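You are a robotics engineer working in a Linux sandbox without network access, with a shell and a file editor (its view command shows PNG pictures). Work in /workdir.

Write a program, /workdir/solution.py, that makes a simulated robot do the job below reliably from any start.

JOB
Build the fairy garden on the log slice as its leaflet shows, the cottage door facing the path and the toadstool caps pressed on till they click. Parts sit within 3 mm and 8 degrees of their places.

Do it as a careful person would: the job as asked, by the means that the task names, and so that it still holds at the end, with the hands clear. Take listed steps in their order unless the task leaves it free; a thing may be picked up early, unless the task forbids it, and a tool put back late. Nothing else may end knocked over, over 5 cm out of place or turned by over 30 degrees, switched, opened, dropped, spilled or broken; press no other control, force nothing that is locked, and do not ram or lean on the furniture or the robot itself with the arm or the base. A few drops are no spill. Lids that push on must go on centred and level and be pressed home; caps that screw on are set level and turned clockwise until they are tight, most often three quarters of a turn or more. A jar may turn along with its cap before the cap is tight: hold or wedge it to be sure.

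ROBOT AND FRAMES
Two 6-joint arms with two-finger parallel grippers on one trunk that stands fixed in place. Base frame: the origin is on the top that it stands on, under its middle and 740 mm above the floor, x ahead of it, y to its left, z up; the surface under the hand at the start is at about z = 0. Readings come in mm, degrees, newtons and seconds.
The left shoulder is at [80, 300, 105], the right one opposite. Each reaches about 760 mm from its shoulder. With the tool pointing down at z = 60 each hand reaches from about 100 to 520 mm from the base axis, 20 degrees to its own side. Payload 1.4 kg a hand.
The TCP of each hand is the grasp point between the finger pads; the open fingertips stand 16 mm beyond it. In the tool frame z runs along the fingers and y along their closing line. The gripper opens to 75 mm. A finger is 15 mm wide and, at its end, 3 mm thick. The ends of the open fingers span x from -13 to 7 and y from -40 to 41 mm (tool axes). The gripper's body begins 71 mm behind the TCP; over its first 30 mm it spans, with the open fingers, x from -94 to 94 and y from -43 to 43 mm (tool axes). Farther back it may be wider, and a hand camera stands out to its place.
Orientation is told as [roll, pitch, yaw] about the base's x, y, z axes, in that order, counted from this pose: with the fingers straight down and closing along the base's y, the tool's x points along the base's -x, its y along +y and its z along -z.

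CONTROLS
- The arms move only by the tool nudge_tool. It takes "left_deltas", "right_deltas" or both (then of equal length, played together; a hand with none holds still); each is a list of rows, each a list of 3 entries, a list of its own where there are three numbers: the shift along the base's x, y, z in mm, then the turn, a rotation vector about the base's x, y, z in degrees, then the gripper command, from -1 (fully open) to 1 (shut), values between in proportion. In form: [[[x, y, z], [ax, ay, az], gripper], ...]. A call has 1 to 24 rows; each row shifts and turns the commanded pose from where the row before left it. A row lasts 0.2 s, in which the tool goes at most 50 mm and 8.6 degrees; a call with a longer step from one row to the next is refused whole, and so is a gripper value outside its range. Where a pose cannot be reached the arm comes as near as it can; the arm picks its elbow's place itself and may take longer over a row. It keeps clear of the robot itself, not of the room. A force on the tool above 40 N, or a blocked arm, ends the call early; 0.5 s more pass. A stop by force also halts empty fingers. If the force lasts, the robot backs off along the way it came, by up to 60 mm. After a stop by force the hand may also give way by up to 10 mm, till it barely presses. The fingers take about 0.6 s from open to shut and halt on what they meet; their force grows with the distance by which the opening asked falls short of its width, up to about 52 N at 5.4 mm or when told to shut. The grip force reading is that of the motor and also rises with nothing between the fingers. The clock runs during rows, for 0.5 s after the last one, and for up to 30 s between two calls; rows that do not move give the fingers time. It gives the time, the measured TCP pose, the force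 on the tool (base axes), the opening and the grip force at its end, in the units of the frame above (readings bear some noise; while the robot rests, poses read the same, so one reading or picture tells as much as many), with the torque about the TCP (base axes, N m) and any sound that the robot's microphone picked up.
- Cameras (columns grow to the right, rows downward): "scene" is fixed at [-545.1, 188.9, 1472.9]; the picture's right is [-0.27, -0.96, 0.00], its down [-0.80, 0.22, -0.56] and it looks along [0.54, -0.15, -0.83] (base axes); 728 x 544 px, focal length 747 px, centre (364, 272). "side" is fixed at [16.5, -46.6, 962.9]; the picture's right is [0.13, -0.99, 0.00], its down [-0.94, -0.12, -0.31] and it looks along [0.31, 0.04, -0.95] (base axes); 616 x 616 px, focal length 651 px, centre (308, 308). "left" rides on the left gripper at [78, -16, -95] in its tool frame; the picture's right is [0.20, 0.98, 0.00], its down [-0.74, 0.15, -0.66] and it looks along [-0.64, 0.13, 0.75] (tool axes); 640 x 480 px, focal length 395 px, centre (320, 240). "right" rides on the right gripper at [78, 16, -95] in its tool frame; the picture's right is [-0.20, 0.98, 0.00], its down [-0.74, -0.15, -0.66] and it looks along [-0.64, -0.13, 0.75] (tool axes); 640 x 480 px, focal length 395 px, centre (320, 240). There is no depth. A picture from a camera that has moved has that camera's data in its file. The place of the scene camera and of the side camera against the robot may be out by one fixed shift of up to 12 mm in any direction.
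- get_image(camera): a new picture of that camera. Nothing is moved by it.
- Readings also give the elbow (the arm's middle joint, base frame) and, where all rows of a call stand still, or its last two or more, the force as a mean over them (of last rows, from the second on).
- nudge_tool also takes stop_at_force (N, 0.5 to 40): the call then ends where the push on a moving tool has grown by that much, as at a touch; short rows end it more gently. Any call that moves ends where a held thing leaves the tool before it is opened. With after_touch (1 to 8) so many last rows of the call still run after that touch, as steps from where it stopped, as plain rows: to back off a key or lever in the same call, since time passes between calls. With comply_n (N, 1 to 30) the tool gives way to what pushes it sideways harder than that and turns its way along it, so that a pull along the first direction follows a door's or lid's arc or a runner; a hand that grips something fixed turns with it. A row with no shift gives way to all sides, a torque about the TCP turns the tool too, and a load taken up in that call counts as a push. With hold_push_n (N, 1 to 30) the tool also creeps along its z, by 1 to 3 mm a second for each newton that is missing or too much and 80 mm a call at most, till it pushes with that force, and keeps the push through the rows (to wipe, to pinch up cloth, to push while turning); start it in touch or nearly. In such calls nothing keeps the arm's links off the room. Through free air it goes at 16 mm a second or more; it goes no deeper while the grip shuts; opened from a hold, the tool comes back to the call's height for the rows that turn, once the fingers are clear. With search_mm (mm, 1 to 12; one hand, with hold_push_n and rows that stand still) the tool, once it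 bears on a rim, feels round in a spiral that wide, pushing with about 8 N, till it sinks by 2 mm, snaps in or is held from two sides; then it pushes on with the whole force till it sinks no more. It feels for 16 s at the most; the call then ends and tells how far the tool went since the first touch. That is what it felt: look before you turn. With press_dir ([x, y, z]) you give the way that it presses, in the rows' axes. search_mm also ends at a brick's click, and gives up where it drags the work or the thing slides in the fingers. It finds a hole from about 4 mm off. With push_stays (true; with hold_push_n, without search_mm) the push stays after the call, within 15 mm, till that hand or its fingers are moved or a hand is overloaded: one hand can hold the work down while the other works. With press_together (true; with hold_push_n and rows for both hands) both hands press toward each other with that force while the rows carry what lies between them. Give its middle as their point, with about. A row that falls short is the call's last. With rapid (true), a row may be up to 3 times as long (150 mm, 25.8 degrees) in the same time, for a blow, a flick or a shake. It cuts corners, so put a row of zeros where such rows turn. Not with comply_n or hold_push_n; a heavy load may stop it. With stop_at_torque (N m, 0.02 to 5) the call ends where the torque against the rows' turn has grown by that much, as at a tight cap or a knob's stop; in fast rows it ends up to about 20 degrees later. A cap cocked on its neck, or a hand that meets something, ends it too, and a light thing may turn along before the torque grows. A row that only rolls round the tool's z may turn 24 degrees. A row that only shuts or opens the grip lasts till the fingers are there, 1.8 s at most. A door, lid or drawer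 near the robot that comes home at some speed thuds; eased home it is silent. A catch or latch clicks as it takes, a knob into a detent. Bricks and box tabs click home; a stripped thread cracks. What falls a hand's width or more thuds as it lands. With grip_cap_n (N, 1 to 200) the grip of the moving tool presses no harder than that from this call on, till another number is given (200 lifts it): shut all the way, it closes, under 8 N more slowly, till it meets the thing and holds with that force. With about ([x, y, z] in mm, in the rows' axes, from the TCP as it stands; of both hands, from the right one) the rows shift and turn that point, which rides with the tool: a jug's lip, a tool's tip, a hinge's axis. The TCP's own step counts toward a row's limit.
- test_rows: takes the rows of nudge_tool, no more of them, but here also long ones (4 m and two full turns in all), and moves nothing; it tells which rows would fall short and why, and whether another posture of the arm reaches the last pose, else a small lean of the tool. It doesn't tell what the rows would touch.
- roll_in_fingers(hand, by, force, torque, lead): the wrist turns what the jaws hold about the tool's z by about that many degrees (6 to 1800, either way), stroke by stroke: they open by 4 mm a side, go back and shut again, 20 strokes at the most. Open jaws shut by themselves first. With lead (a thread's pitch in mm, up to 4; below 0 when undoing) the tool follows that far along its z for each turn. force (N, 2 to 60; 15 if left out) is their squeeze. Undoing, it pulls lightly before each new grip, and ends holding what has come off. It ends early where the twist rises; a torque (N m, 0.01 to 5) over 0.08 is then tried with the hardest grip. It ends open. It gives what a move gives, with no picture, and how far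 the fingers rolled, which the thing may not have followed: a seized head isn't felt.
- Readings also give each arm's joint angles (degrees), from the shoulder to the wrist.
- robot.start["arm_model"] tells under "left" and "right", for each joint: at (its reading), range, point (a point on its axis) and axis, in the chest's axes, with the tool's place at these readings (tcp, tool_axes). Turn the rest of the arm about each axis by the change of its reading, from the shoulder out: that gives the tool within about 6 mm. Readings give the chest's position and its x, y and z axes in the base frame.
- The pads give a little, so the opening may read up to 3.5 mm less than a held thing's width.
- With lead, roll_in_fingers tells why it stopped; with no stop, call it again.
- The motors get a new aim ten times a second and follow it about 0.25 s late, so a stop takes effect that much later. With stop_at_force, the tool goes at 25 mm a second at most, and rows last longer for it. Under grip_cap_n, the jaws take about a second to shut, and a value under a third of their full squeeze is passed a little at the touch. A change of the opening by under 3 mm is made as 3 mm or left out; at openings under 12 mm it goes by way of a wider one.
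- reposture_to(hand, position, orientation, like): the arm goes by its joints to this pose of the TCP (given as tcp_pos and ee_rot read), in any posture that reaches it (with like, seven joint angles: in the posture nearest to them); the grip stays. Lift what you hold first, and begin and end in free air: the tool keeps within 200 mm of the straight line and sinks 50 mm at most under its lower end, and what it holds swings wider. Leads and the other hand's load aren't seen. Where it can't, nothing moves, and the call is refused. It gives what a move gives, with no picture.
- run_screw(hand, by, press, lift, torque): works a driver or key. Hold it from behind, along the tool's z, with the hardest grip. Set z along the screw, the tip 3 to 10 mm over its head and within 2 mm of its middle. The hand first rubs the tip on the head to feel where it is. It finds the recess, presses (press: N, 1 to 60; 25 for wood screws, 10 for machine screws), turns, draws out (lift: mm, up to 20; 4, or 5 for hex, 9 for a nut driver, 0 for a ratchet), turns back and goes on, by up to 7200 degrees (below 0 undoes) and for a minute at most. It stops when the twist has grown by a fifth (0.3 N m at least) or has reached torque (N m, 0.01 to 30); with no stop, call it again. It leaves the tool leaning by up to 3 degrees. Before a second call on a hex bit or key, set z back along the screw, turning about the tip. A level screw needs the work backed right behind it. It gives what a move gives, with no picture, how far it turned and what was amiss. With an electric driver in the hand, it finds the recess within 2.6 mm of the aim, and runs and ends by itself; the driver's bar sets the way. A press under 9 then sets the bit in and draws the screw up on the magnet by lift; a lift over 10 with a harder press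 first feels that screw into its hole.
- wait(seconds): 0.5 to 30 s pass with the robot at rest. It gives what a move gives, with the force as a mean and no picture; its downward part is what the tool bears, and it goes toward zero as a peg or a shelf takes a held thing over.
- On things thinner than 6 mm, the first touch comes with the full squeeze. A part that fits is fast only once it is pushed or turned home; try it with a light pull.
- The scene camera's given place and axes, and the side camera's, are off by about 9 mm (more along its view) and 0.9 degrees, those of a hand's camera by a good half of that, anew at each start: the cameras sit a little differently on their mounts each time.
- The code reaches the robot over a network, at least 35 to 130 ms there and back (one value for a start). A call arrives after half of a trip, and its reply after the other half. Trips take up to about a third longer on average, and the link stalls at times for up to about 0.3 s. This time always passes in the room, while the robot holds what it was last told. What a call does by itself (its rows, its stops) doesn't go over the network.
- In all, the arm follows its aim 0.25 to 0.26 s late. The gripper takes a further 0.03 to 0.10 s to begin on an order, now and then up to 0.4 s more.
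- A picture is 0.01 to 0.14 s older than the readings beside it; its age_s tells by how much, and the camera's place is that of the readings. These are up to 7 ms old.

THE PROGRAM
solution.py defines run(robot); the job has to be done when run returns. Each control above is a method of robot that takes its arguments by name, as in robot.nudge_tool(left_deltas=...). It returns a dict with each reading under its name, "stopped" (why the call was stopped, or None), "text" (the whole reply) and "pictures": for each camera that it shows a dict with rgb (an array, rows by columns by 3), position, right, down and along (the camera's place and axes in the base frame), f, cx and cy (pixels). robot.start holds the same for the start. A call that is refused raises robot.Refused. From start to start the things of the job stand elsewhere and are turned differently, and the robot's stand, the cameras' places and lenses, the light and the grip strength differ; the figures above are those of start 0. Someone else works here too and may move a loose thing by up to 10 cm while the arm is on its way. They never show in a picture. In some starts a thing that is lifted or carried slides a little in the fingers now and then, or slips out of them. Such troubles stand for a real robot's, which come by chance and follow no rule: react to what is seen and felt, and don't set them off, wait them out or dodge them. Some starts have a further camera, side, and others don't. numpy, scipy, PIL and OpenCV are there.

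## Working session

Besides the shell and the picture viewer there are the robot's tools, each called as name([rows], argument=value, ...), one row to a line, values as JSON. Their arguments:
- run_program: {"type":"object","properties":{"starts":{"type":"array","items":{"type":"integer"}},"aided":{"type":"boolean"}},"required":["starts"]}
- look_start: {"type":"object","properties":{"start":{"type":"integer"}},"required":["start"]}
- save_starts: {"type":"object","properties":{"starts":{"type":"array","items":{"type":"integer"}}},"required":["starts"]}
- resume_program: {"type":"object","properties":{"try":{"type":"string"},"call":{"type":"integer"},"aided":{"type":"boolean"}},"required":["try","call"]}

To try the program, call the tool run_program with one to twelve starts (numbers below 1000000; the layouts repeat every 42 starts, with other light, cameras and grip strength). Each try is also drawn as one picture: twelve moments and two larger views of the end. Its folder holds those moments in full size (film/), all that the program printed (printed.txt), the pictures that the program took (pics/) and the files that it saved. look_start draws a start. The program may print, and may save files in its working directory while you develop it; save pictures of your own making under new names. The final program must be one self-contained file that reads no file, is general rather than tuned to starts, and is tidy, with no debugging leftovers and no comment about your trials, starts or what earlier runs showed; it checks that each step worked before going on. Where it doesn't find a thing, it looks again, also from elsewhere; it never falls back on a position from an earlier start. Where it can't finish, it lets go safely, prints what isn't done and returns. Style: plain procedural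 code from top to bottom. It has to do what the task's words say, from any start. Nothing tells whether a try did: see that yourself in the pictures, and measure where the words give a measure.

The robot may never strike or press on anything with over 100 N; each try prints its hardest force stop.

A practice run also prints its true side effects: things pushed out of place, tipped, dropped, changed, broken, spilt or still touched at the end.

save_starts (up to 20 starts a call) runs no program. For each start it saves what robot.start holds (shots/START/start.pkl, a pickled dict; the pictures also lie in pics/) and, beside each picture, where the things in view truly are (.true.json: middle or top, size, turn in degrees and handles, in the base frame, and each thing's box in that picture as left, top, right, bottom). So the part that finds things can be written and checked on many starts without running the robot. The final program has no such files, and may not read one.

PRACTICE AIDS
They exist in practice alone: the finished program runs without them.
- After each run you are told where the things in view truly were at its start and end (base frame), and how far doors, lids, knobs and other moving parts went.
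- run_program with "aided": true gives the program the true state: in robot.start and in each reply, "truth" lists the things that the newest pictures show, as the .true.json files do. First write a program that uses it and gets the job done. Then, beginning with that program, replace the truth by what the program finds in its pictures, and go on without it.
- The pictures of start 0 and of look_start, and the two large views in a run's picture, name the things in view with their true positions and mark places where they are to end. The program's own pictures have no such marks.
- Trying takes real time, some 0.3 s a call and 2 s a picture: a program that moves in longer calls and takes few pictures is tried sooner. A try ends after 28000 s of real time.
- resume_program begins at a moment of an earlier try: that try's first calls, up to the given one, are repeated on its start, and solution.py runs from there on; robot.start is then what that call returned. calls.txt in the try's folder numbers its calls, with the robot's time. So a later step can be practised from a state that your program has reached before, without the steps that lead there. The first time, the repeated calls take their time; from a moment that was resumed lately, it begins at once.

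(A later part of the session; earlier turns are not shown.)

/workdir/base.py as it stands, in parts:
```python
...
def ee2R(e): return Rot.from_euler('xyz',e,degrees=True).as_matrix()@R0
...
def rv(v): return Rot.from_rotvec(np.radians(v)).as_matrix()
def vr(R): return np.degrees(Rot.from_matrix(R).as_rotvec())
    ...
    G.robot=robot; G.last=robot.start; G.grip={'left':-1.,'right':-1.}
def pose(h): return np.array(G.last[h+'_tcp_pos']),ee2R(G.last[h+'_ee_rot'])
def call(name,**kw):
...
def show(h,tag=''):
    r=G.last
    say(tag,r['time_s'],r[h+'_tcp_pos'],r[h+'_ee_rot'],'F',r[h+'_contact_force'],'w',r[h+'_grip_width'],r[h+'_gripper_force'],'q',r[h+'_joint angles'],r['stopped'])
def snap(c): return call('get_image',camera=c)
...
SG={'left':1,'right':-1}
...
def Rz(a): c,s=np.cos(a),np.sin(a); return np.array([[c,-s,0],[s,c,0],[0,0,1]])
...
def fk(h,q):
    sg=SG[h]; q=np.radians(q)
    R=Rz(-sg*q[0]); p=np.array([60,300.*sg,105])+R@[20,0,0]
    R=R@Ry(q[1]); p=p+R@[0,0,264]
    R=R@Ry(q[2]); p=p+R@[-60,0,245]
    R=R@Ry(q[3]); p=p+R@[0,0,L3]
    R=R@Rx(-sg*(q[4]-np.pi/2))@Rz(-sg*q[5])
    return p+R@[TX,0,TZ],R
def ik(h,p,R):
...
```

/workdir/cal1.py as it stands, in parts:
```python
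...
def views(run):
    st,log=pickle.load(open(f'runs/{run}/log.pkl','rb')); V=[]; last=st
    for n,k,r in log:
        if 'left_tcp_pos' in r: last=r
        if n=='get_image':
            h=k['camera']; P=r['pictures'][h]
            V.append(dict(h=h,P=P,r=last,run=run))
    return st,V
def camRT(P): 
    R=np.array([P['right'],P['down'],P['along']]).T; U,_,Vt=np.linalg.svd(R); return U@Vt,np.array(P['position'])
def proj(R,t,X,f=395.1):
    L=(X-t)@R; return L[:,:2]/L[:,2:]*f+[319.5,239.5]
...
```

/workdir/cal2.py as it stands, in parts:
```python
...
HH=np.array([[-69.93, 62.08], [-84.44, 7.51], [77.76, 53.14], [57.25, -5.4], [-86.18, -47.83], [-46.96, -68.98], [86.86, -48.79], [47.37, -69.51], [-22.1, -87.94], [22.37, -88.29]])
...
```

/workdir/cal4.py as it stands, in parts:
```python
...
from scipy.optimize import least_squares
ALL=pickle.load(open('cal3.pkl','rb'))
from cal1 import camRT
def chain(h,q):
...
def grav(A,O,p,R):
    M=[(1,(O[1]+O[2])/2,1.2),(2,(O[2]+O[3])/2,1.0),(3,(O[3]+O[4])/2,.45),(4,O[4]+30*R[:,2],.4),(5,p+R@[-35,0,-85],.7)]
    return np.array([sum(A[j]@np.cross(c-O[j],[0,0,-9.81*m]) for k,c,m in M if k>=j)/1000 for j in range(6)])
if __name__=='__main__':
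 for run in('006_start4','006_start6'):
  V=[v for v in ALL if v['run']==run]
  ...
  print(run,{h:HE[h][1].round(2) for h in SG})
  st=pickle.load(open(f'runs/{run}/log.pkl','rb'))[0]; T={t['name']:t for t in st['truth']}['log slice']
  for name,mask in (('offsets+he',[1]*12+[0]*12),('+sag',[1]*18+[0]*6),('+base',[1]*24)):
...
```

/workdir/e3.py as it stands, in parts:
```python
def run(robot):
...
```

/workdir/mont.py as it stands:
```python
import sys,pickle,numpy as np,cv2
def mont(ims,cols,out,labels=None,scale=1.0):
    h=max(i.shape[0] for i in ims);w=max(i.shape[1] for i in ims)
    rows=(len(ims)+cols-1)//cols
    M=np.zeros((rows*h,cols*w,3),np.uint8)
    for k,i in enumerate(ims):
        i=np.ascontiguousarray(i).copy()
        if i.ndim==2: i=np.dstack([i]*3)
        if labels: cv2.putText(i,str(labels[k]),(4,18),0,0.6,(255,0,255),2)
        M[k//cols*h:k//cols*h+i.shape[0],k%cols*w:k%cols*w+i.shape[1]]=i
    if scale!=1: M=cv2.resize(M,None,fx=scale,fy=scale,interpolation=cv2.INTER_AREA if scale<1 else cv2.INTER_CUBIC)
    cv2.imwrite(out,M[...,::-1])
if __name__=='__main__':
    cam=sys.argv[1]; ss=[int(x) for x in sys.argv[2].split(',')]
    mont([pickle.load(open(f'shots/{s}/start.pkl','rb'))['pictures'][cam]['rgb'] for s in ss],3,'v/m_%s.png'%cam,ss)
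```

View /workdir/v/a.png

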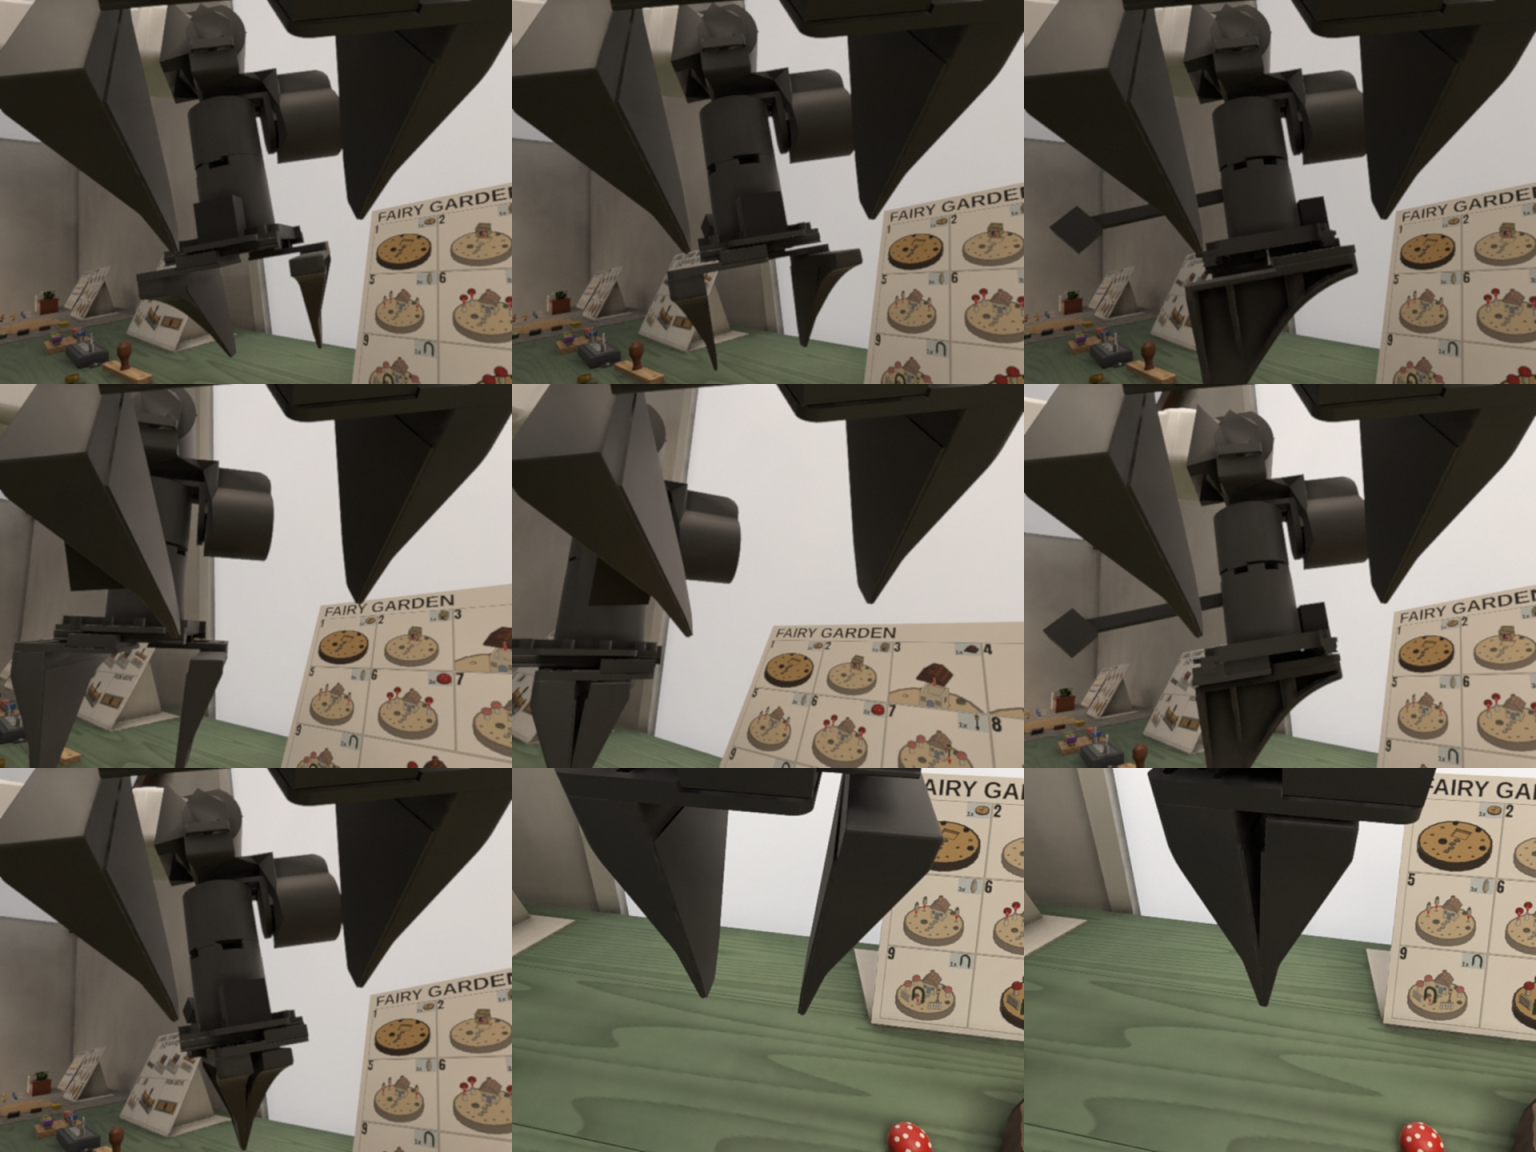

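View /workdir/v/b.png

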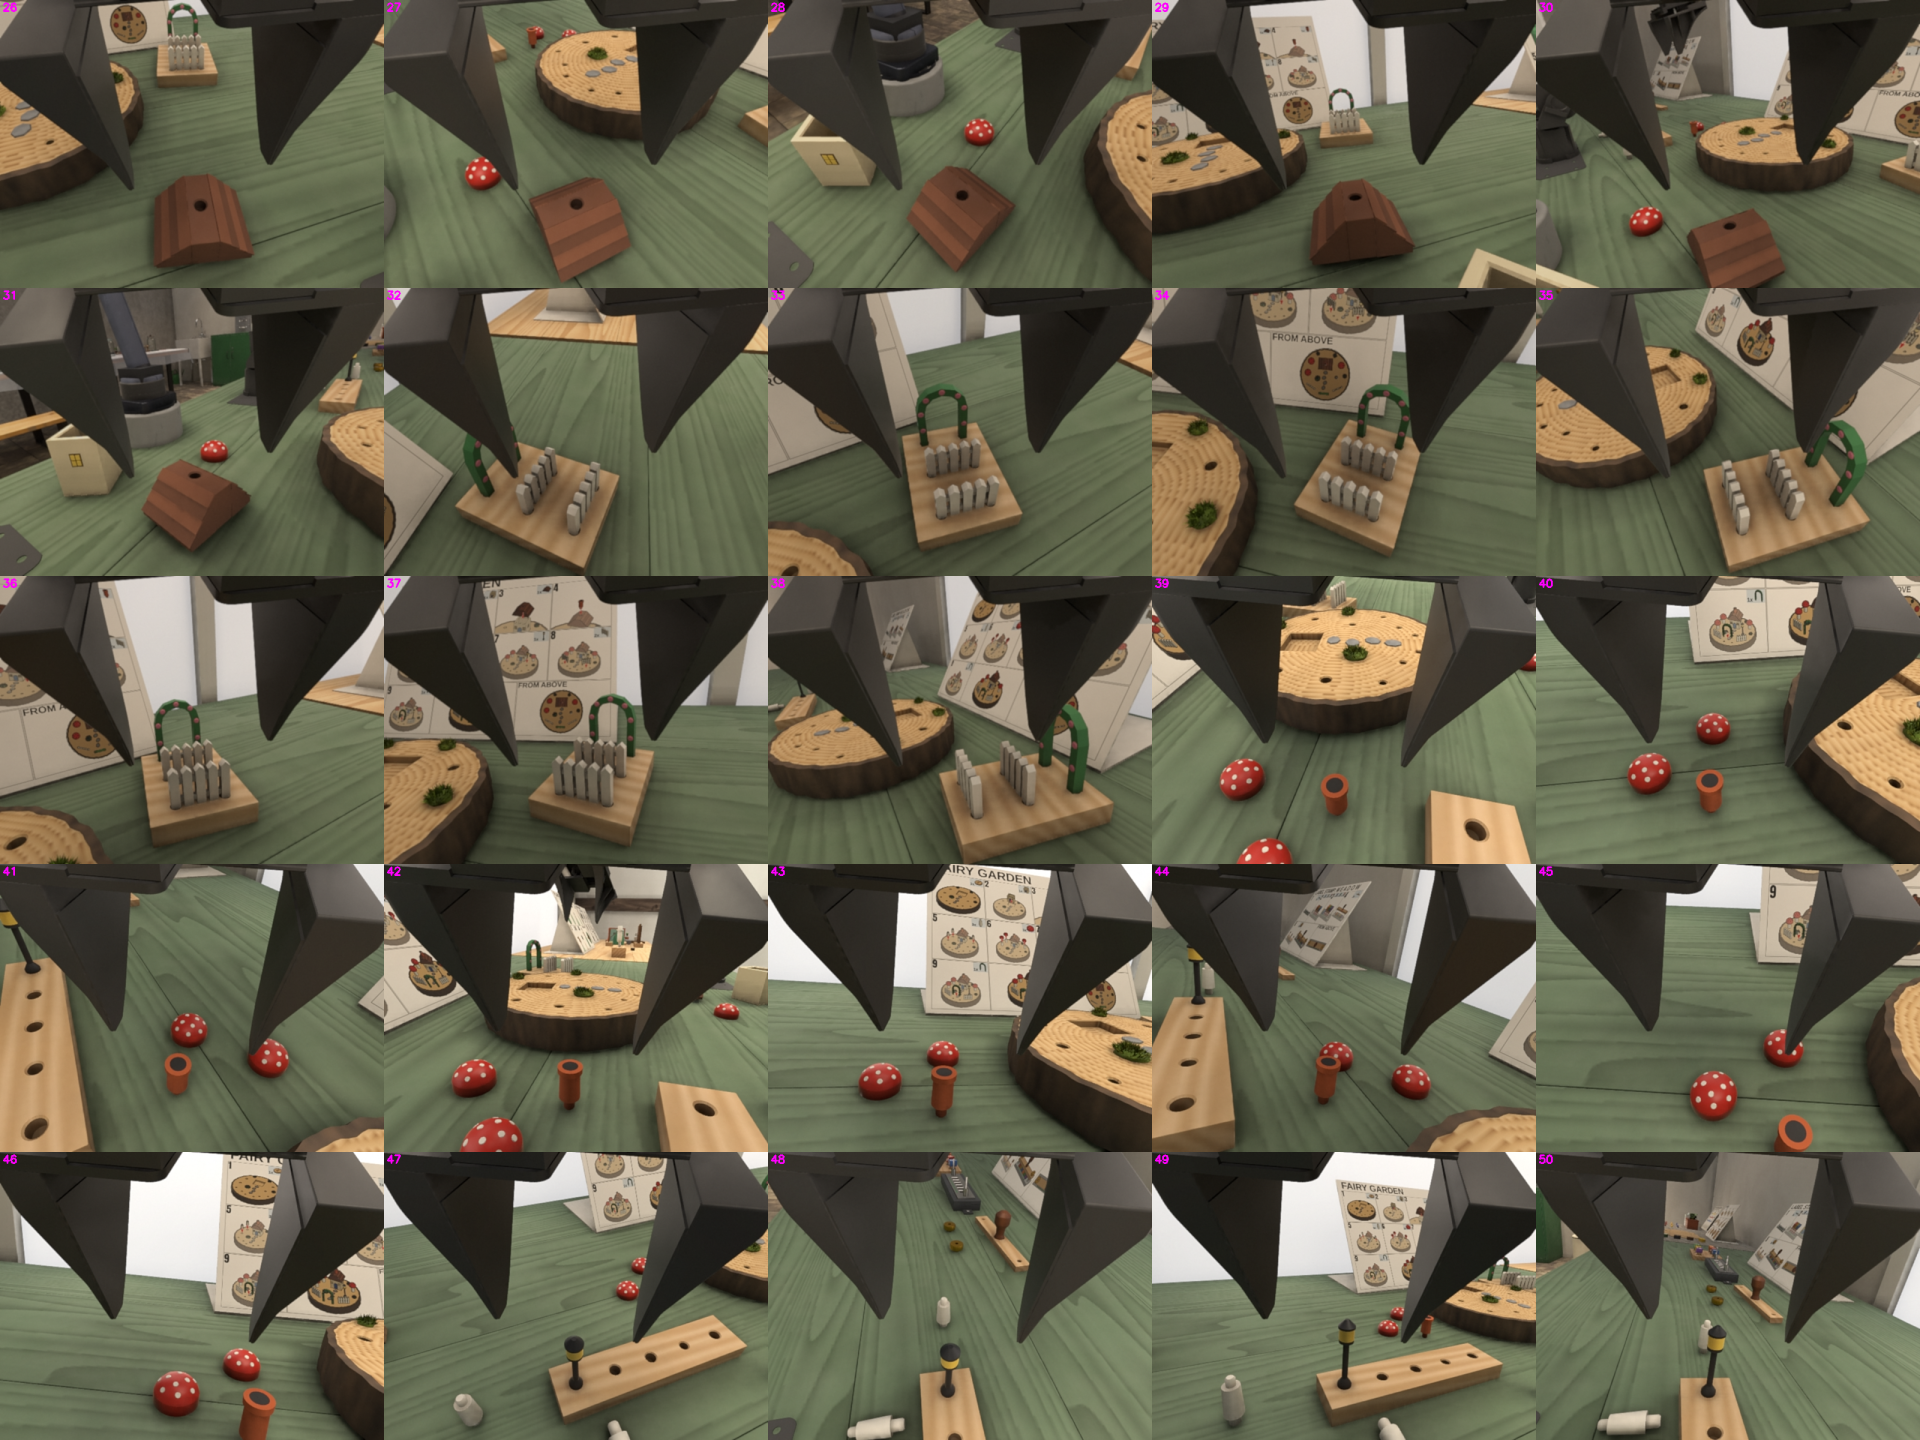

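```bash
cd /workdir; cat > cal5.py <<'E'
import pickle,numpy as np
from base import *
from cal4 import chain,grav
from cal1 import camRT,views,proj
from scipy.optimize import least_squares
CAM={'left':np.array([78.4,-16.9,-94.2]),'right':np.array([77.2,14.85,-96.0])}
def model(h,q,y,HE):
    g=grav(*chain(h,q))
    p,R=fk(h,q+y[:6]+y[12:18]*g)
    B=rv(y[18:21]); b=np.array([60,300*SG[h],0]); p=B@(p-b)+b+y[21:24]; R=B@R
    return (R,p),(R@rv(y[6:9])@HE[0],p+R@(HE[1]+y[9:12]))
def qr(r,h): return ik(h,np.array(r[h+'_tcp_pos']),ee2R(r[h+'_ee_rot']))
if __name__=='__main__':
 ALL=pickle.load(open('cal3.pkl','rb')); OUT={}
 for run in('006_start4','006_start6'):
  V=[v for v in ALL if v['run']==run]
  for v in V:
    h=v['h']; p=np.array(v['r'][h+'_tcp_pos']); R=ee2R(v['r'][h+'_ee_rot']); v['q']=ik(h,p,R)
    Rc,tc=camRT(v['P']); v['he']=(R.T@Rc,R.T@(tc-p))
  HE={h:(Rot.from_matrix([v['he'][0] for v in V if v['h']==h]).mean().as_matrix(),np.mean([v['he'][1] for v in V if v['h']==h],0)) for h in SG}
  st=pickle.load(open(f'runs/{run}/log.pkl','rb'))[0]; T={t['name']:t for t in st['truth']}['log slice']
  sig=np.array([1,1,1,2,2,2,.5,.5,.5,4,4,4,.01,.05,.05,.3,.5,.01,.5,.5,.5,6,6,3]*2)
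  def res(z):
        o=[]; Rs=Rz(np.radians(T['yaw']+z[3])); ts=np.array(T['centre'][:2]+[30.])+z[:3]
        for v in V:
            h=v['h']; y=(z[5:29] if h=='left' else z[29:])
            R,t=model(h,v['q'],y,HE[h])[1]
            Re,te=v['est']; Re=Rs@Re; te=ts+Rs@te*(1+z[4]/100)
            o+=list((te-t)/.3)+list(vr(Re@R.T)/.06)
        return np.array(o+list(z[5:]/sig)+list(z[[0,1,3]]*3))
  r=least_squares(res,np.zeros(53)); e=r.fun[:6*len(V)].reshape(-1,6)*np.repeat([.3,.06],3)
  sd=np.sqrt(np.diag(np.linalg.inv(r.jac.T@r.jac)))
  print('rms',e.std(0).round(2),'slice',r.x[:5].round(2),sd[:5].round(2))
  for y in (r.x[5:29],r.x[29:],sd[29:]): print('   dq',y[:6].round(2),'he',y[6:12].round(2),'sag',y[12:18].round(2),'base',y[18:].round(1))
  OUT[int(run[-1])]={'left':(r.x[5:29],HE['left']),'right':(r.x[29:],HE['right']),'slice':r.x[:5]}
 print(HE)
 pickle.dump(OUT,open('cal5.pkl','wb'))
E
python3 cal5.py
cat > grid.py <<'E'
from cal5 import *
import cv2
from mont import mont
C=pickle.load(open('cal5.pkl','rb'))[4]
st,V=views('007_start4'); ims=[]
for i,plane in ((15,'xz'),(21,'xz'),(13,'yz'),(24,'yz')):
    v=V[i]; Rc,tc=model('right',qr(v['r'],'right'),*C['right'])[1]; R,p=model('left',qr(v['r'],'left'),*C['left'])[0]
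    im=np.ascontiguousarray(cv2.resize((255*(v['P']['rgb'][::-1,::-1]/255.)**.55).astype('u1'),None,fx=2,fy=2,interpolation=cv2.INTER_CUBIC))
    def px(a,z): return tuple(int(x) for x in ([639,479]-proj(Rc,tc,(p+R@([a,0,z] if plane=='xz' else [-44*0,a,z]))[None])[0])*2+.5)
    for a in range(-140,101,20) if plane=='xz' else range(-80,81,20):
        cv2.line(im,px(a,-260),px(a,20),(255,0,0) if a==0 else (0,255,255),1); cv2.putText(im,str(a),px(a,-40),0,.4,(255,255,0),1)
    for z in range(-260,21,20):
        cv2.line(im,px(-140 if plane=='xz' else -80,z),px(100 if plane=='xz' else 80,z),(255,0,0) if z==0 else (0,255,255),1); cv2.putText(im,str(z),px(-80,z),0,.45,(255,0,255),1)
    ims.append(im[:,40:940])
mont(ims,2,'v/a.png',scale=.9)
E
python3 grid.py
```

```text
rms [0.41 0.34 0.16 0.04 0.04 0.1 ] slice [ 0.01 -0.01  8.74 -0.12 -1.24] [0.33 0.33 2.23 0.27 0.11]
   dq [ 0.18  0.28  0.46 -3.11  0.23 -1.03] he [-0.02 -0.24  0.22 -4.14 -4.14 -0.33] sag [-0.    0.04  0.02  0.23  1.11  0.  ] base [ 0.2 -1.2 -0.  -6.6 -0.3  1.2]
   dq [ 0.33 -0.6  -0.17  0.56  1.61 -2.55] he [-0.38  0.05 -0.32 -2.29  4.47  1.19] sag [0.   0.04 0.02 0.43 0.81 0.  ] base [-0.3 -0.2  0.1  3.6  3.7 -1.2]
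   dq [0.5  0.16 0.32 0.19 0.07 0.47] he [0.02 0.02 0.47 0.23 0.98 0.54] sag [0.01 0.01 0.04 0.08 0.2  0.01] base [0.1 0.1 0.5 1.7 1.5 2.2]
rms [0.36 0.34 0.16 0.04 0.05 0.11] slice [-4.000e-02 -1.000e-02  1.084e+01  1.500e-01 -1.170e+00] [0.33 0.33 2.24 0.27 0.11]
   dq [ 0.07  0.5  -0.36  1.88 -0.59  3.56] he [ 0.1  -0.28 -0.21  1.68 -0.73 -5.85] sag [-0.    0.04  0.01  0.46  1.24 -0.  ] base [ 0.1 -1.3 -0.  10.   4.2 -1.3]
   dq [ 0.15 -0.35  0.15  0.06  1.18  2.  ] he [-0.08  0.02  0.23 -2.14 -3.44  4.54] sag [0.   0.05 0.02 0.55 0.73 0.  ] base [-0.4 -0.7  0.   2.7  0.2  1.3]
   dq [0.5  0.16 0.32 0.19 0.07 0.47] he [0.02 0.02 0.47 0.19 0.98 0.53] sag [0.01 0.01 0.04 0.08 0.21 0.01] base [0.1 0.1 0.5 1.7 1.4 2.2]
{'left': (array([[ 2.02309756e-01, -7.38214207e-01, -6.43514217e-01],
       [ 9.79321581e-01,  1.52465995e-01,  1.32978798e-01],
       [-5.28020534e-05, -6.57110269e-01,  7.53794463e-01]]), array([ 78.40338854, -16.89679122, -94.21208117])), 'right': (array([[-2.03307216e-01, -7.38798622e-01, -6.42528422e-01],
       [ 9.79114659e-01, -1.52862629e-01, -1.34042905e-01],
       [ 8.12129354e-04, -6.56360886e-01,  7.54446636e-01]]), array([ 77.2585313 ,  14.8440633 , -96.04383131]))}
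```

View /workdir/v/a.png

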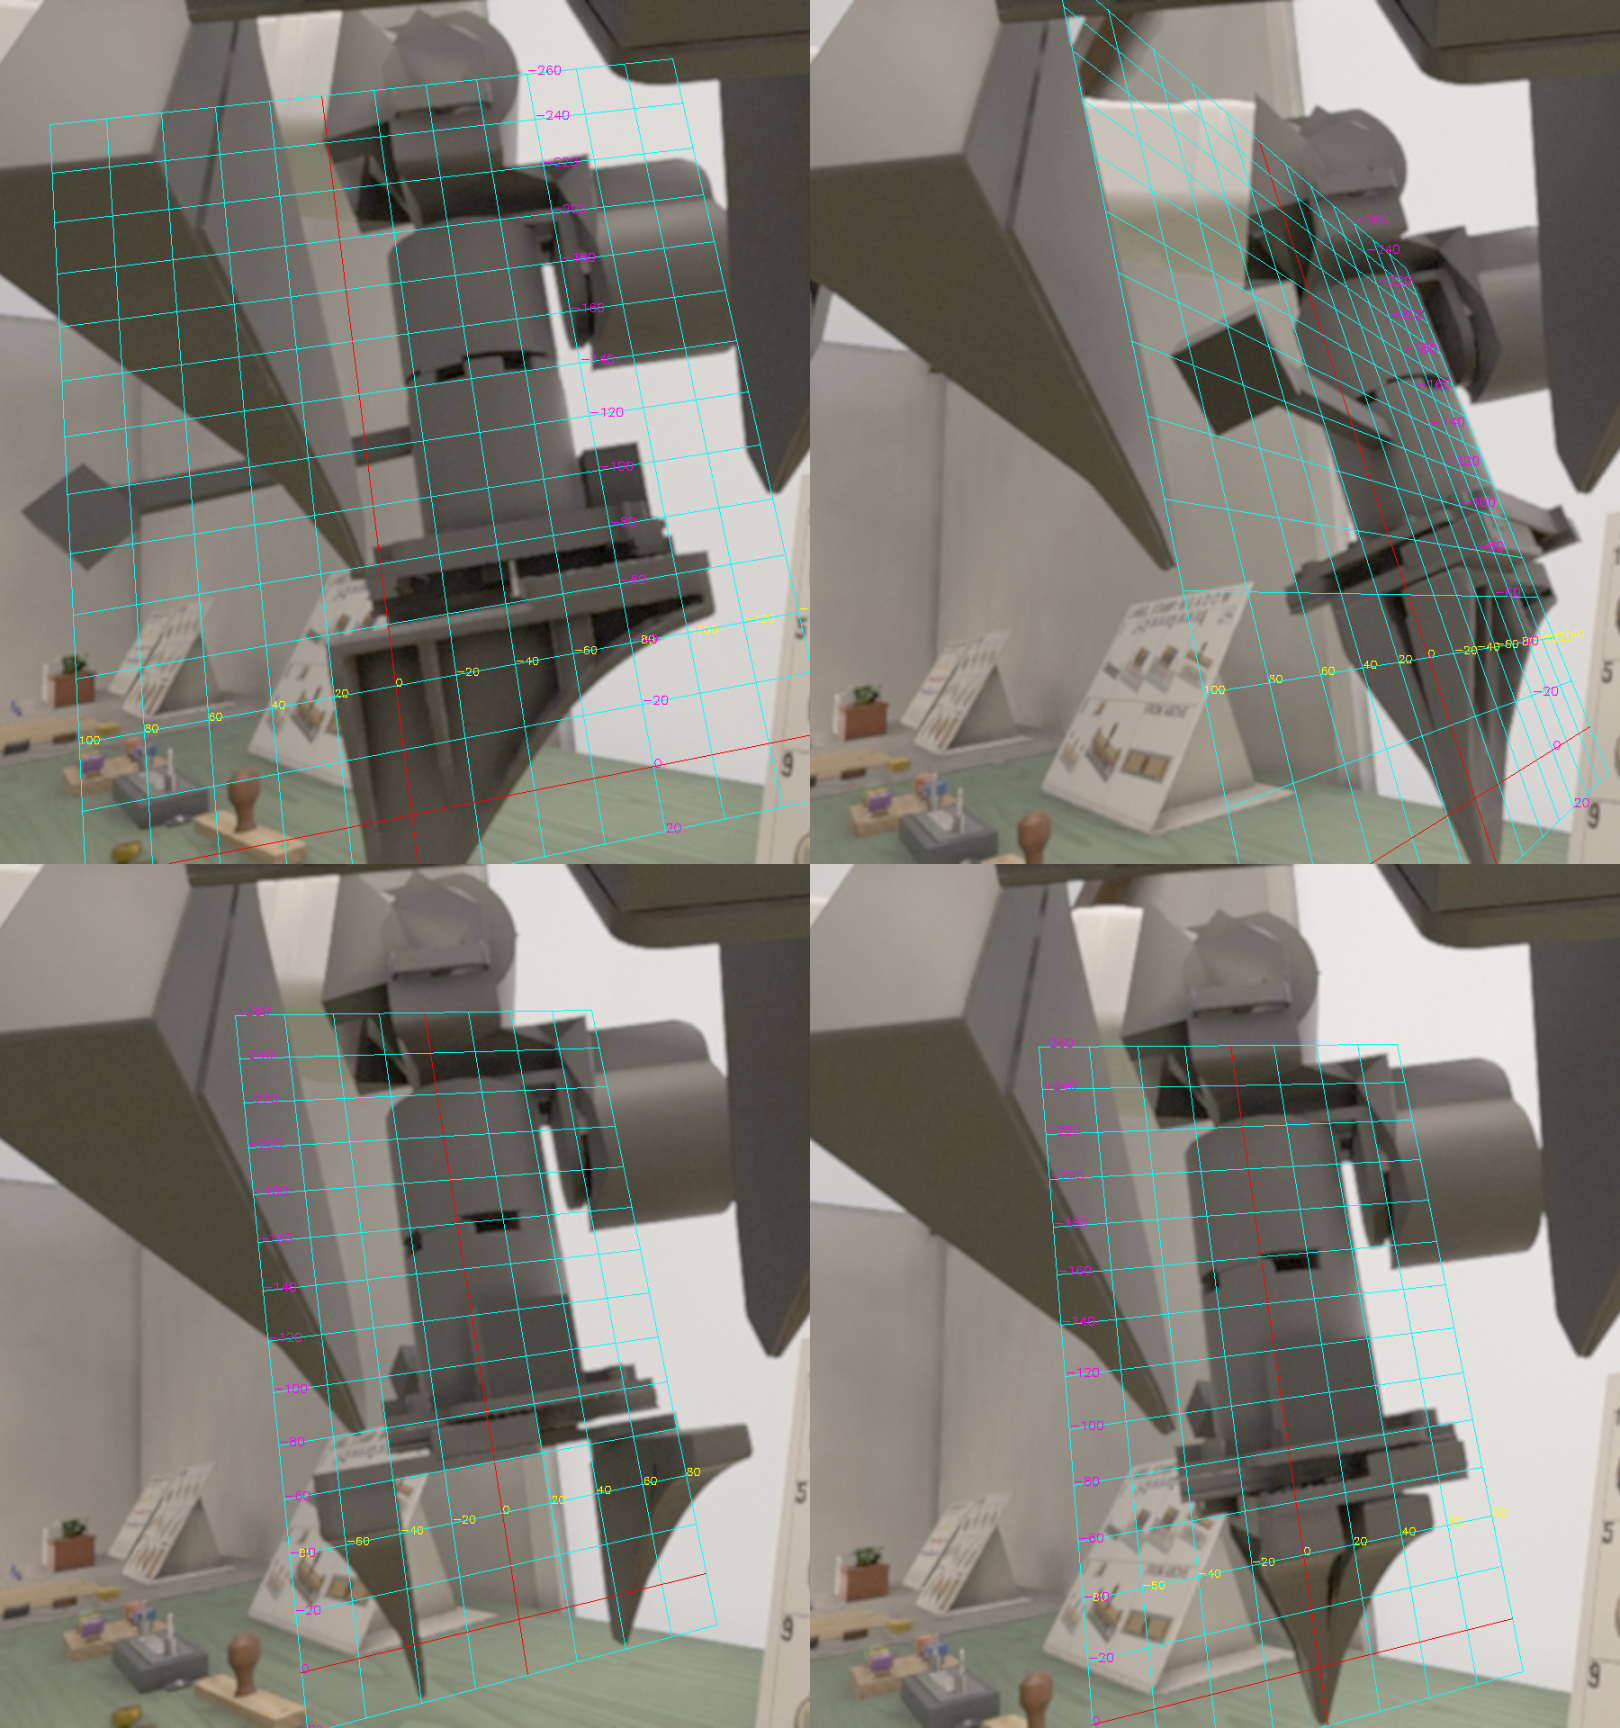

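```bash
cd /workdir; cat > fing1.py <<'E'
from cal5 import *
import cv2
from mont import mont
C=pickle.load(open('cal5.pkl','rb'))[4]
st,V=views('007_start4'); ims=[]
for h,idx in (('left',range(0,5)),('right',range(6,11))):
    y,HE=C[h]; Rc=rv(y[6:9])@HE[0]; tc=HE[1]+y[9:12]
    # rectified: rows = angle about y axis, cols = y/rho
    th=np.radians(np.arange(28,72,0.1)); s=np.arange(-0.9,0.9,0.0015)
    D=np.stack([-np.sin(th)[:,None]+0*s,0*th[:,None]+s,np.cos(th)[:,None]+0*s],-1)
    u=proj(Rc,np.zeros(3),D.reshape(-1,3)).reshape(len(th),len(s),2).astype('f')
    for i in list(idx)[::2]:
        im=cv2.remap(V[i]['P']['rgb'],u[...,0],u[...,1],cv2.INTER_CUBIC)
        im=(255*(im/255.)**.5).astype('u1')
        for a in range(30,70,5): cv2.putText(im,str(a),(0,(a-28)*10+4),0,.4,(255,0,255),1)
        ims.append(im[::-1][::-1][:330])
mont([ims[i] for i in (0,3,1,4,2,5)],2,'v/a.png',scale=.75)
E
python3 fing1.py
```

```text
(no output)
```

View /workdir/v/a.png

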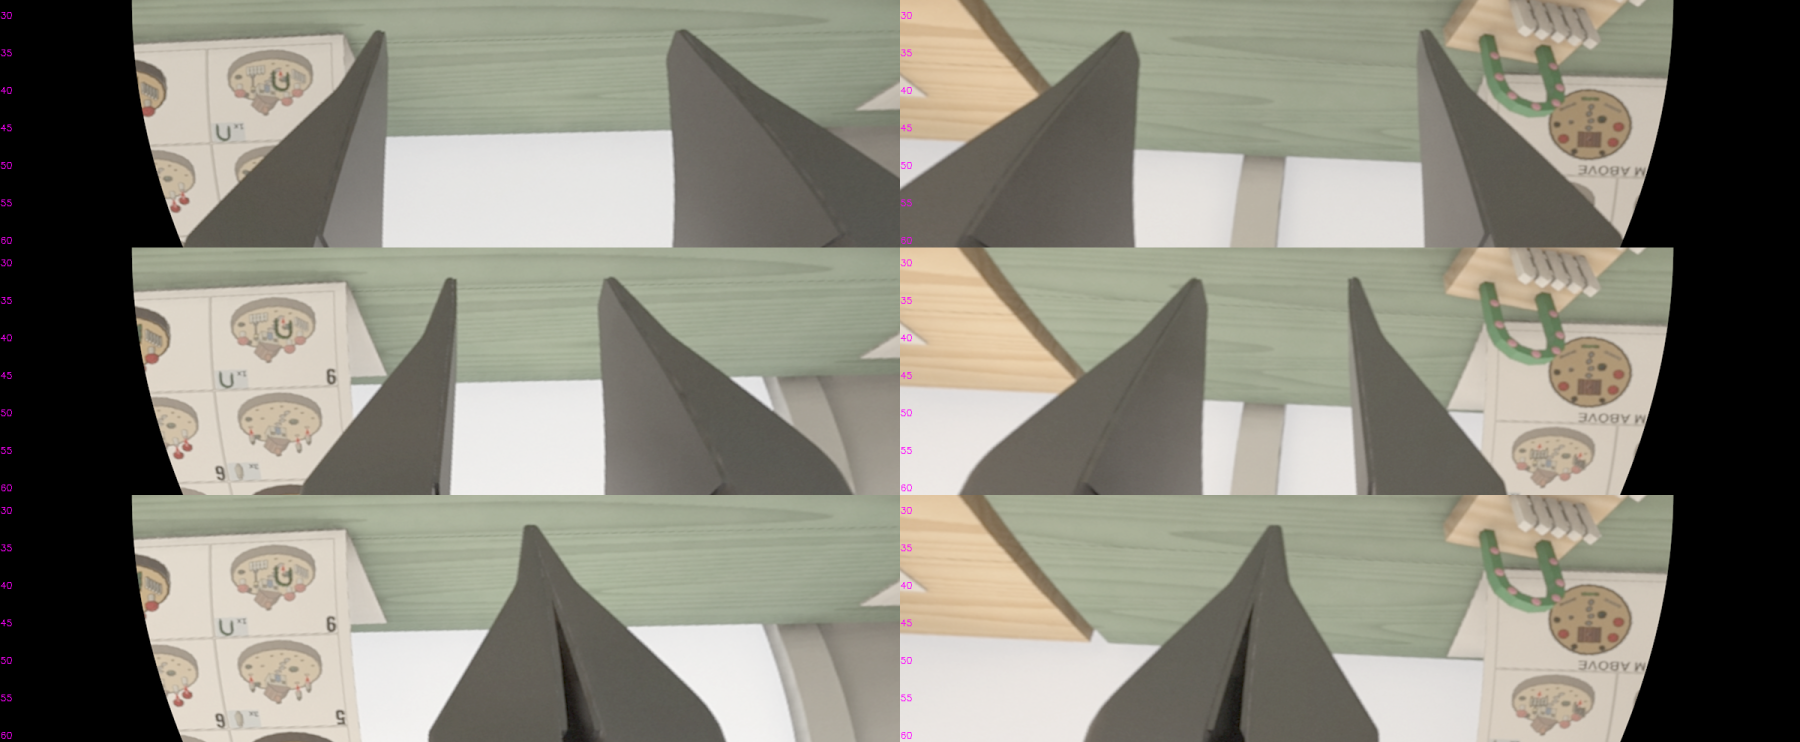

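```bash
cd /workdir; cat > fing2.py <<'E'
from cal5 import *
import cv2
from mont import mont
C=pickle.load(open('cal5.pkl','rb'))[4]
st,V=views('007_start4')
P0=np.array([[12,18,-45],[8,4.5,-8],[4,1.7,15.5],[4,0,16],[-5,0,16],[-18,0,-3],[-36,0,-23],[-60,0,-44.]])
IM=[]
for h,idx in (('left',range(0,4)),('right',range(6,10))):
    for i in idx: IM.append(dict(g=(4,h),rgb=V[i]['P']['rgb'],w=V[i]['r'][h+'_grip_width']))
for s in range(60):
    if s==4: continue
    st=pickle.load(open(f'shots/{s}/start.pkl','rb'))
    for h in SG: IM.append(dict(g=(s,h),rgb=st['pictures'][h]['rgb'],w=st[h+'_grip_width']))
def cam(h,x): HE=C[h][1]; return rv(x[:3])@HE[0],HE[1]+x[3:]
SEG=np.array([0]*8+[1]*5+[2]*1+[3]*2+[4]*5+[5]*4+[6]*4); 
TT=np.concatenate([(np.arange(n)+.5)/n*.8+.1 for n in np.bincount(SEG)])
def pts(P,w):
    A=P[SEG]+(P[SEG+1]-P[SEG])*TT[:,None]+[0,w/2,0]; D=P[SEG+1]-P[SEG]
    return np.r_[A,A*[1,-1,1]],np.r_[D,-D*[1,-1,1]]
def pn(P,w,R,t):
    A,D=pts(P,w); u=proj(R,t,A); d=proj(R,t,A+D*.01)-u; d/=np.linalg.norm(d,axis=1)[:,None]
    vis=np.r_[(SEG<3)|(w/2>t[1]+6),(SEG<3)|(-w/2<t[1]-6)]
    return u,np.c_[-d[:,1],d[:,0]],vis
def samp(im,u): return cv2.remap(im,u[...,0].astype('f'),u[...,1].astype('f'),cv2.INTER_LINEAR,borderMode=cv2.BORDER_REPLICATE)
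def search(im,u,n,r):
    s=np.arange(-r-2,r+2.01,.5); L=samp(im,u[:,None]+n[:,None]*s[:,None]); g=(L[:,4:]-L[:,:-4]).max(-1); g=g/(L[:,:-4].max(-1)+40)
    k=g[:,1:-1].argmax(1)+1; i=np.arange(len(u)); a,b,c=g[i,k-1],g[i,k],g[i,k+1]
    g2=(L[:,4:]-L[:,:-4]).mean(-1); lo=np.clip(k-3,1,g2.shape[1]-8); k=lo+g2[i[:,None],lo[:,None]+np.arange(7)].argmax(1); a,b2,c=g2[i,k-1],g2[i,k],g2[i,k+1]
    return s[k+2]+.25*np.clip((a-c)/(a-2*b2+c-1e-9),-2,2),b>0.12
X={}
P=P0.copy()
for m in IM:
    m['im']=cv2.GaussianBlur(m['rgb'].astype('f'),(0,0),.7); h=m['g'][1]
    if m['g'] in X: continue
    c=m['im']; mk=((c.max(-1)-c.min(-1)<0.2*c.max(-1)+3)&(c.max(-1)<110)).astype('f'); mk=cv2.GaussianBlur(mk,(0,0),2)
    best=(-9,0)
    for x in np.mgrid[-10:11:2,-10:11:2,-10:11:2].reshape(3,-1).T:
        x=np.r_[0,0,0,x]; u,n,vis=pn(P,m['w'],*cam(h,x)); sc=(samp(mk,(u-6*n)[None])-samp(mk,(u+6*n)[None])).mean()
        if sc>best[0]: best=(sc,x*1.)
    X[m['g']]=best[1]; m['sc']=best[0]
print(np.percentile([m['sc'] for m in IM if 'sc' in m],[0,10,50]))
keys=list(X); sig=np.array([.35]*3+[3.]*3)
def one(m,P,x):
    u,n,vis=pn(P,m['w'],*cam(m['g'][1],x)); return ((u-m['e'])*m['n']).sum(1)*m['ok']
for it,r in enumerate((10,8,6,4,3,3,2,2)):
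    for m in IM:
        u,n,vis=pn(P,m['w'],*cam(m['g'][1],X[m['g']])); s,ok_=search(m['im'],u,n,r); m['e']=u+n*s[:,None]; m['n']=n; m['ok']=ok_&vis&(u>3).all(1)&(u<[636,476]).all(1)
    for k in range(3):
        N=24+6*len(keys); Hs=np.zeros((N,N)); b=np.zeros(N); E=[]
        for m in IM:
            x=X[m['g']]; e=one(m,P,x); j=24+6*keys.index(m['g']); idx=np.r_[0:24,j:j+6]
            J=np.array([(one(m,P+d[:24].reshape(8,3),x+d[24:])-e)/.01 for d in np.eye(30)*.01]).T
            w=1/(1+(e/(r/5))**2)/.3**2*(5 if m['g'][0]==4 else 1); Hs[np.ix_(idx,idx)]+=(J.T*w)@J; b[idx]+=(J.T*w)@e; E+=list(e[m['ok']])
        pr=np.r_[np.full(24,1/2.**2),np.tile(1/sig**2,len(keys))]; z=np.r_[(P-P0).ravel(),np.concatenate([X[k] for k in keys])]
        d=-np.linalg.solve(Hs+np.diag(pr),b+pr*z); P+=d[:24].reshape(8,3)
        for i,k in enumerate(keys): X[k]=X[k]+d[24+6*i:30+6*i]
    print(r,np.percentile(np.abs(E),[50,80,95]).round(2),flush=True)
print(P.round(2).tolist())
for h in SG:
    A=np.array([X[k] for k in keys if k[1]==h]); print(h,A.mean(0).round(2),A.std(0).round(2),'s4',X[(4,h)].round(2),'s6',X[(6,h)].round(2))
pickle.dump((P,X),open('fing2.pkl','wb'))
ims=[]
for m in [IM[i] for i in (0,2,7,10,11,21)]:
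    im=cv2.resize(m['rgb'],None,fx=1,fy=1); u,n,vis=pn(P,m['w'],*cam(m['g'][1],X[m['g']]))
    for a in u[vis]: cv2.circle(im,tuple(a.round().astype(int)),1,(255,0,0),-1)
    ims.append(im[130:])
mont(ims,3,'v/a.png',scale=.9)
E
time python3 fing2.py
```

```text
[0.41782445 0.5437485  0.71520934]
10 [0.15 0.36 1.19]
8 [0.09 0.21 0.52]
6 [0.07 0.17 0.35]
4 [0.07 0.17 0.33]
3 [0.07 0.17 0.34]
3 [0.07 0.17 0.34]
2 [0.07 0.16 0.33]
2 [0.07 0.16 0.32]
[[5.99, 20.86, -43.74], [5.81, 7.51, -11.39], [5.66, 3.1, 14.18], [6.91, 0.12, 15.89], [-5.31, 0.1, 15.89], [-17.9, 0.13, 2.03], [-38.63, 1.55, -20.77], [-59.99, 3.05, -43.91]]
left [-0.04  0.02  0.08 -0.03  0.54 -1.3 ] [0.28 0.29 0.31 4.08 2.9  4.97] s4 [ 0.05 -0.17  0.6  -4.25 -3.26  0.15] s6 [ 0.05 -0.27  0.15  1.75 -0.07 -5.53]
right [-0.04 -0.02 -0.09  0.27  1.11  1.16] [0.25 0.29 0.27 4.2  3.05 4.41] s4 [-0.47  0.11 -0.05 -2.77  4.9   1.55] s6 [-0.07  0.04 -0.17 -2.4  -4.38  4.3 ]
real	0m30.611s
user	0m29.118s
sys	0m0.888s
```

View /workdir/v/a.png

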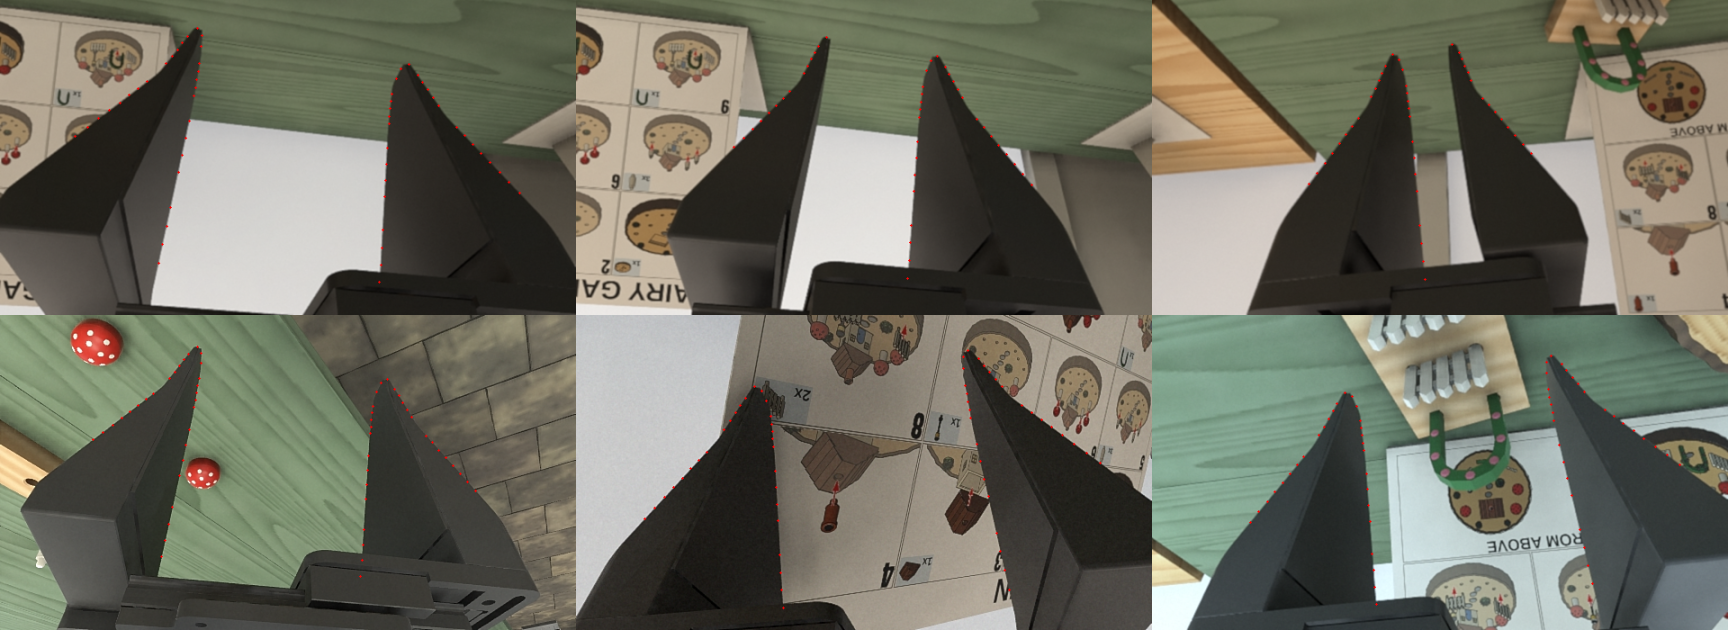

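```bash
cd /workdir; cat > sweep.py <<'E'
from cal5 import *
import cv2
ALL=pickle.load(open('cal3.pkl','rb')); K=0.988
for v in ALL: v['e']=(v['est'][0],v['est'][1]*K)
def warp(v,z,g):
    X,Y=np.meshgrid(g,g); P=np.stack([X,Y,0*X+z],-1).reshape(-1,3); R,t=v['e']; u=proj(R,t,P).astype('f'); u[((P-t)@R)[:,2]<10]=-9; u=u.reshape(len(g),len(g),2)
    return cv2.remap(v['P']['rgb'].astype('f'),u[...,0],u[...,1],cv2.INTER_LINEAR)
g=np.arange(-220,220,1.)
for z in np.arange(-42,-27,1.5):
    A=0;N=0;Q=0
    for v in ALL[:50:2]:
        w=warp(v,z,g); m=cv2.erode(((w[...,1]>w[...,0]*1.03)&(w[...,1]>50)).astype('u1'),np.ones((7,7))).astype('f'); L=np.log(w[...,1]+1)
        b=lambda s:cv2.GaussianBlur(L*m,(0,0),s)/(cv2.GaussianBlur(m,(0,0),s)+1e-6); F=(b(.7)-b(4))*m
        A=A+F;N=N+m;Q=Q+F*F
    print(z,((A*A-Q).sum()/(Q*(N-1)).sum()).round(3))
g=(np.arange(1000)-499.5)*.25; acc=[]
for v in ALL[::2]:
    R,t=v['e']; w=warp(v,0,g); X,Y=np.meshgrid(g,g); d=np.sqrt((X-t[0])**2+(Y-t[1])**2+t[2]**2)
    L=w[...,0]/np.percentile(w[300:700,300:700,0],80); vis=cv2.erode(cv2.morphologyEx((L>.6).astype('u1'),cv2.MORPH_CLOSE,np.ones((55,55))),np.ones((9,9)))
    acc.append((L*vis*(t[2]/d**2*200)**6,vis*(t[2]/d**2*200)**6))
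M=sum(a for a,b in acc)/(sum(b for a,b in acc)+1e-9)
from cal2 import HH
for x,y in HH*K:
    k=np.hypot(X-x,Y-y)<9; o=[]
    for th in (.5,.75):
        m=k&(M<th); o+=[X[m].mean(),Y[m].mean(),2*np.sqrt(m.sum()/16/np.pi)]
    print(np.round(o,2))
for nm,pr,c in (('x',M[(g>40)&(g<65)].mean(0),(-26,26)),('y',M[:,(g>-15)&(g<15)].mean(1),(30,76))):
    d=np.abs(np.gradient(pr)); print(nm,[g[np.argmax(d*(np.abs(g-a)<4))] for a in c])
E
python3 sweep.py
```

```text
-42.0 0.58
-40.5 0.743
-39.0 0.872
-37.5 0.895
-36.0 0.797
-34.5 0.636
-33.0 0.473
-31.5 0.341
-30.0 0.245
-28.5 0.18
[-69.4   60.95   9.85 -69.22  61.16  11.52]
[-83.75   7.18  10.16 -83.46   7.48  11.91]
[77.27 52.49  9.93 77.34 52.46 11.04]
[56.98 -5.19  8.27 56.85 -4.95  9.76]
[-85.31 -47.36   6.51 -85.06 -47.04   8.18]
[-46.68 -68.12   6.49 -46.43 -67.9    8.04]
[ 86.11 -47.86   6.38  86.18 -47.85   7.89]
[ 47.06 -68.39   6.35  47.   -68.42   7.93]
[-22.17 -86.8    6.49 -21.92 -86.52   8.24]
[ 21.99 -86.97   6.36  22.1  -86.87   7.9 ]
x [np.float64(-24.125), np.float64(27.625)]
y [np.float64(30.125), np.float64(75.125)]
```

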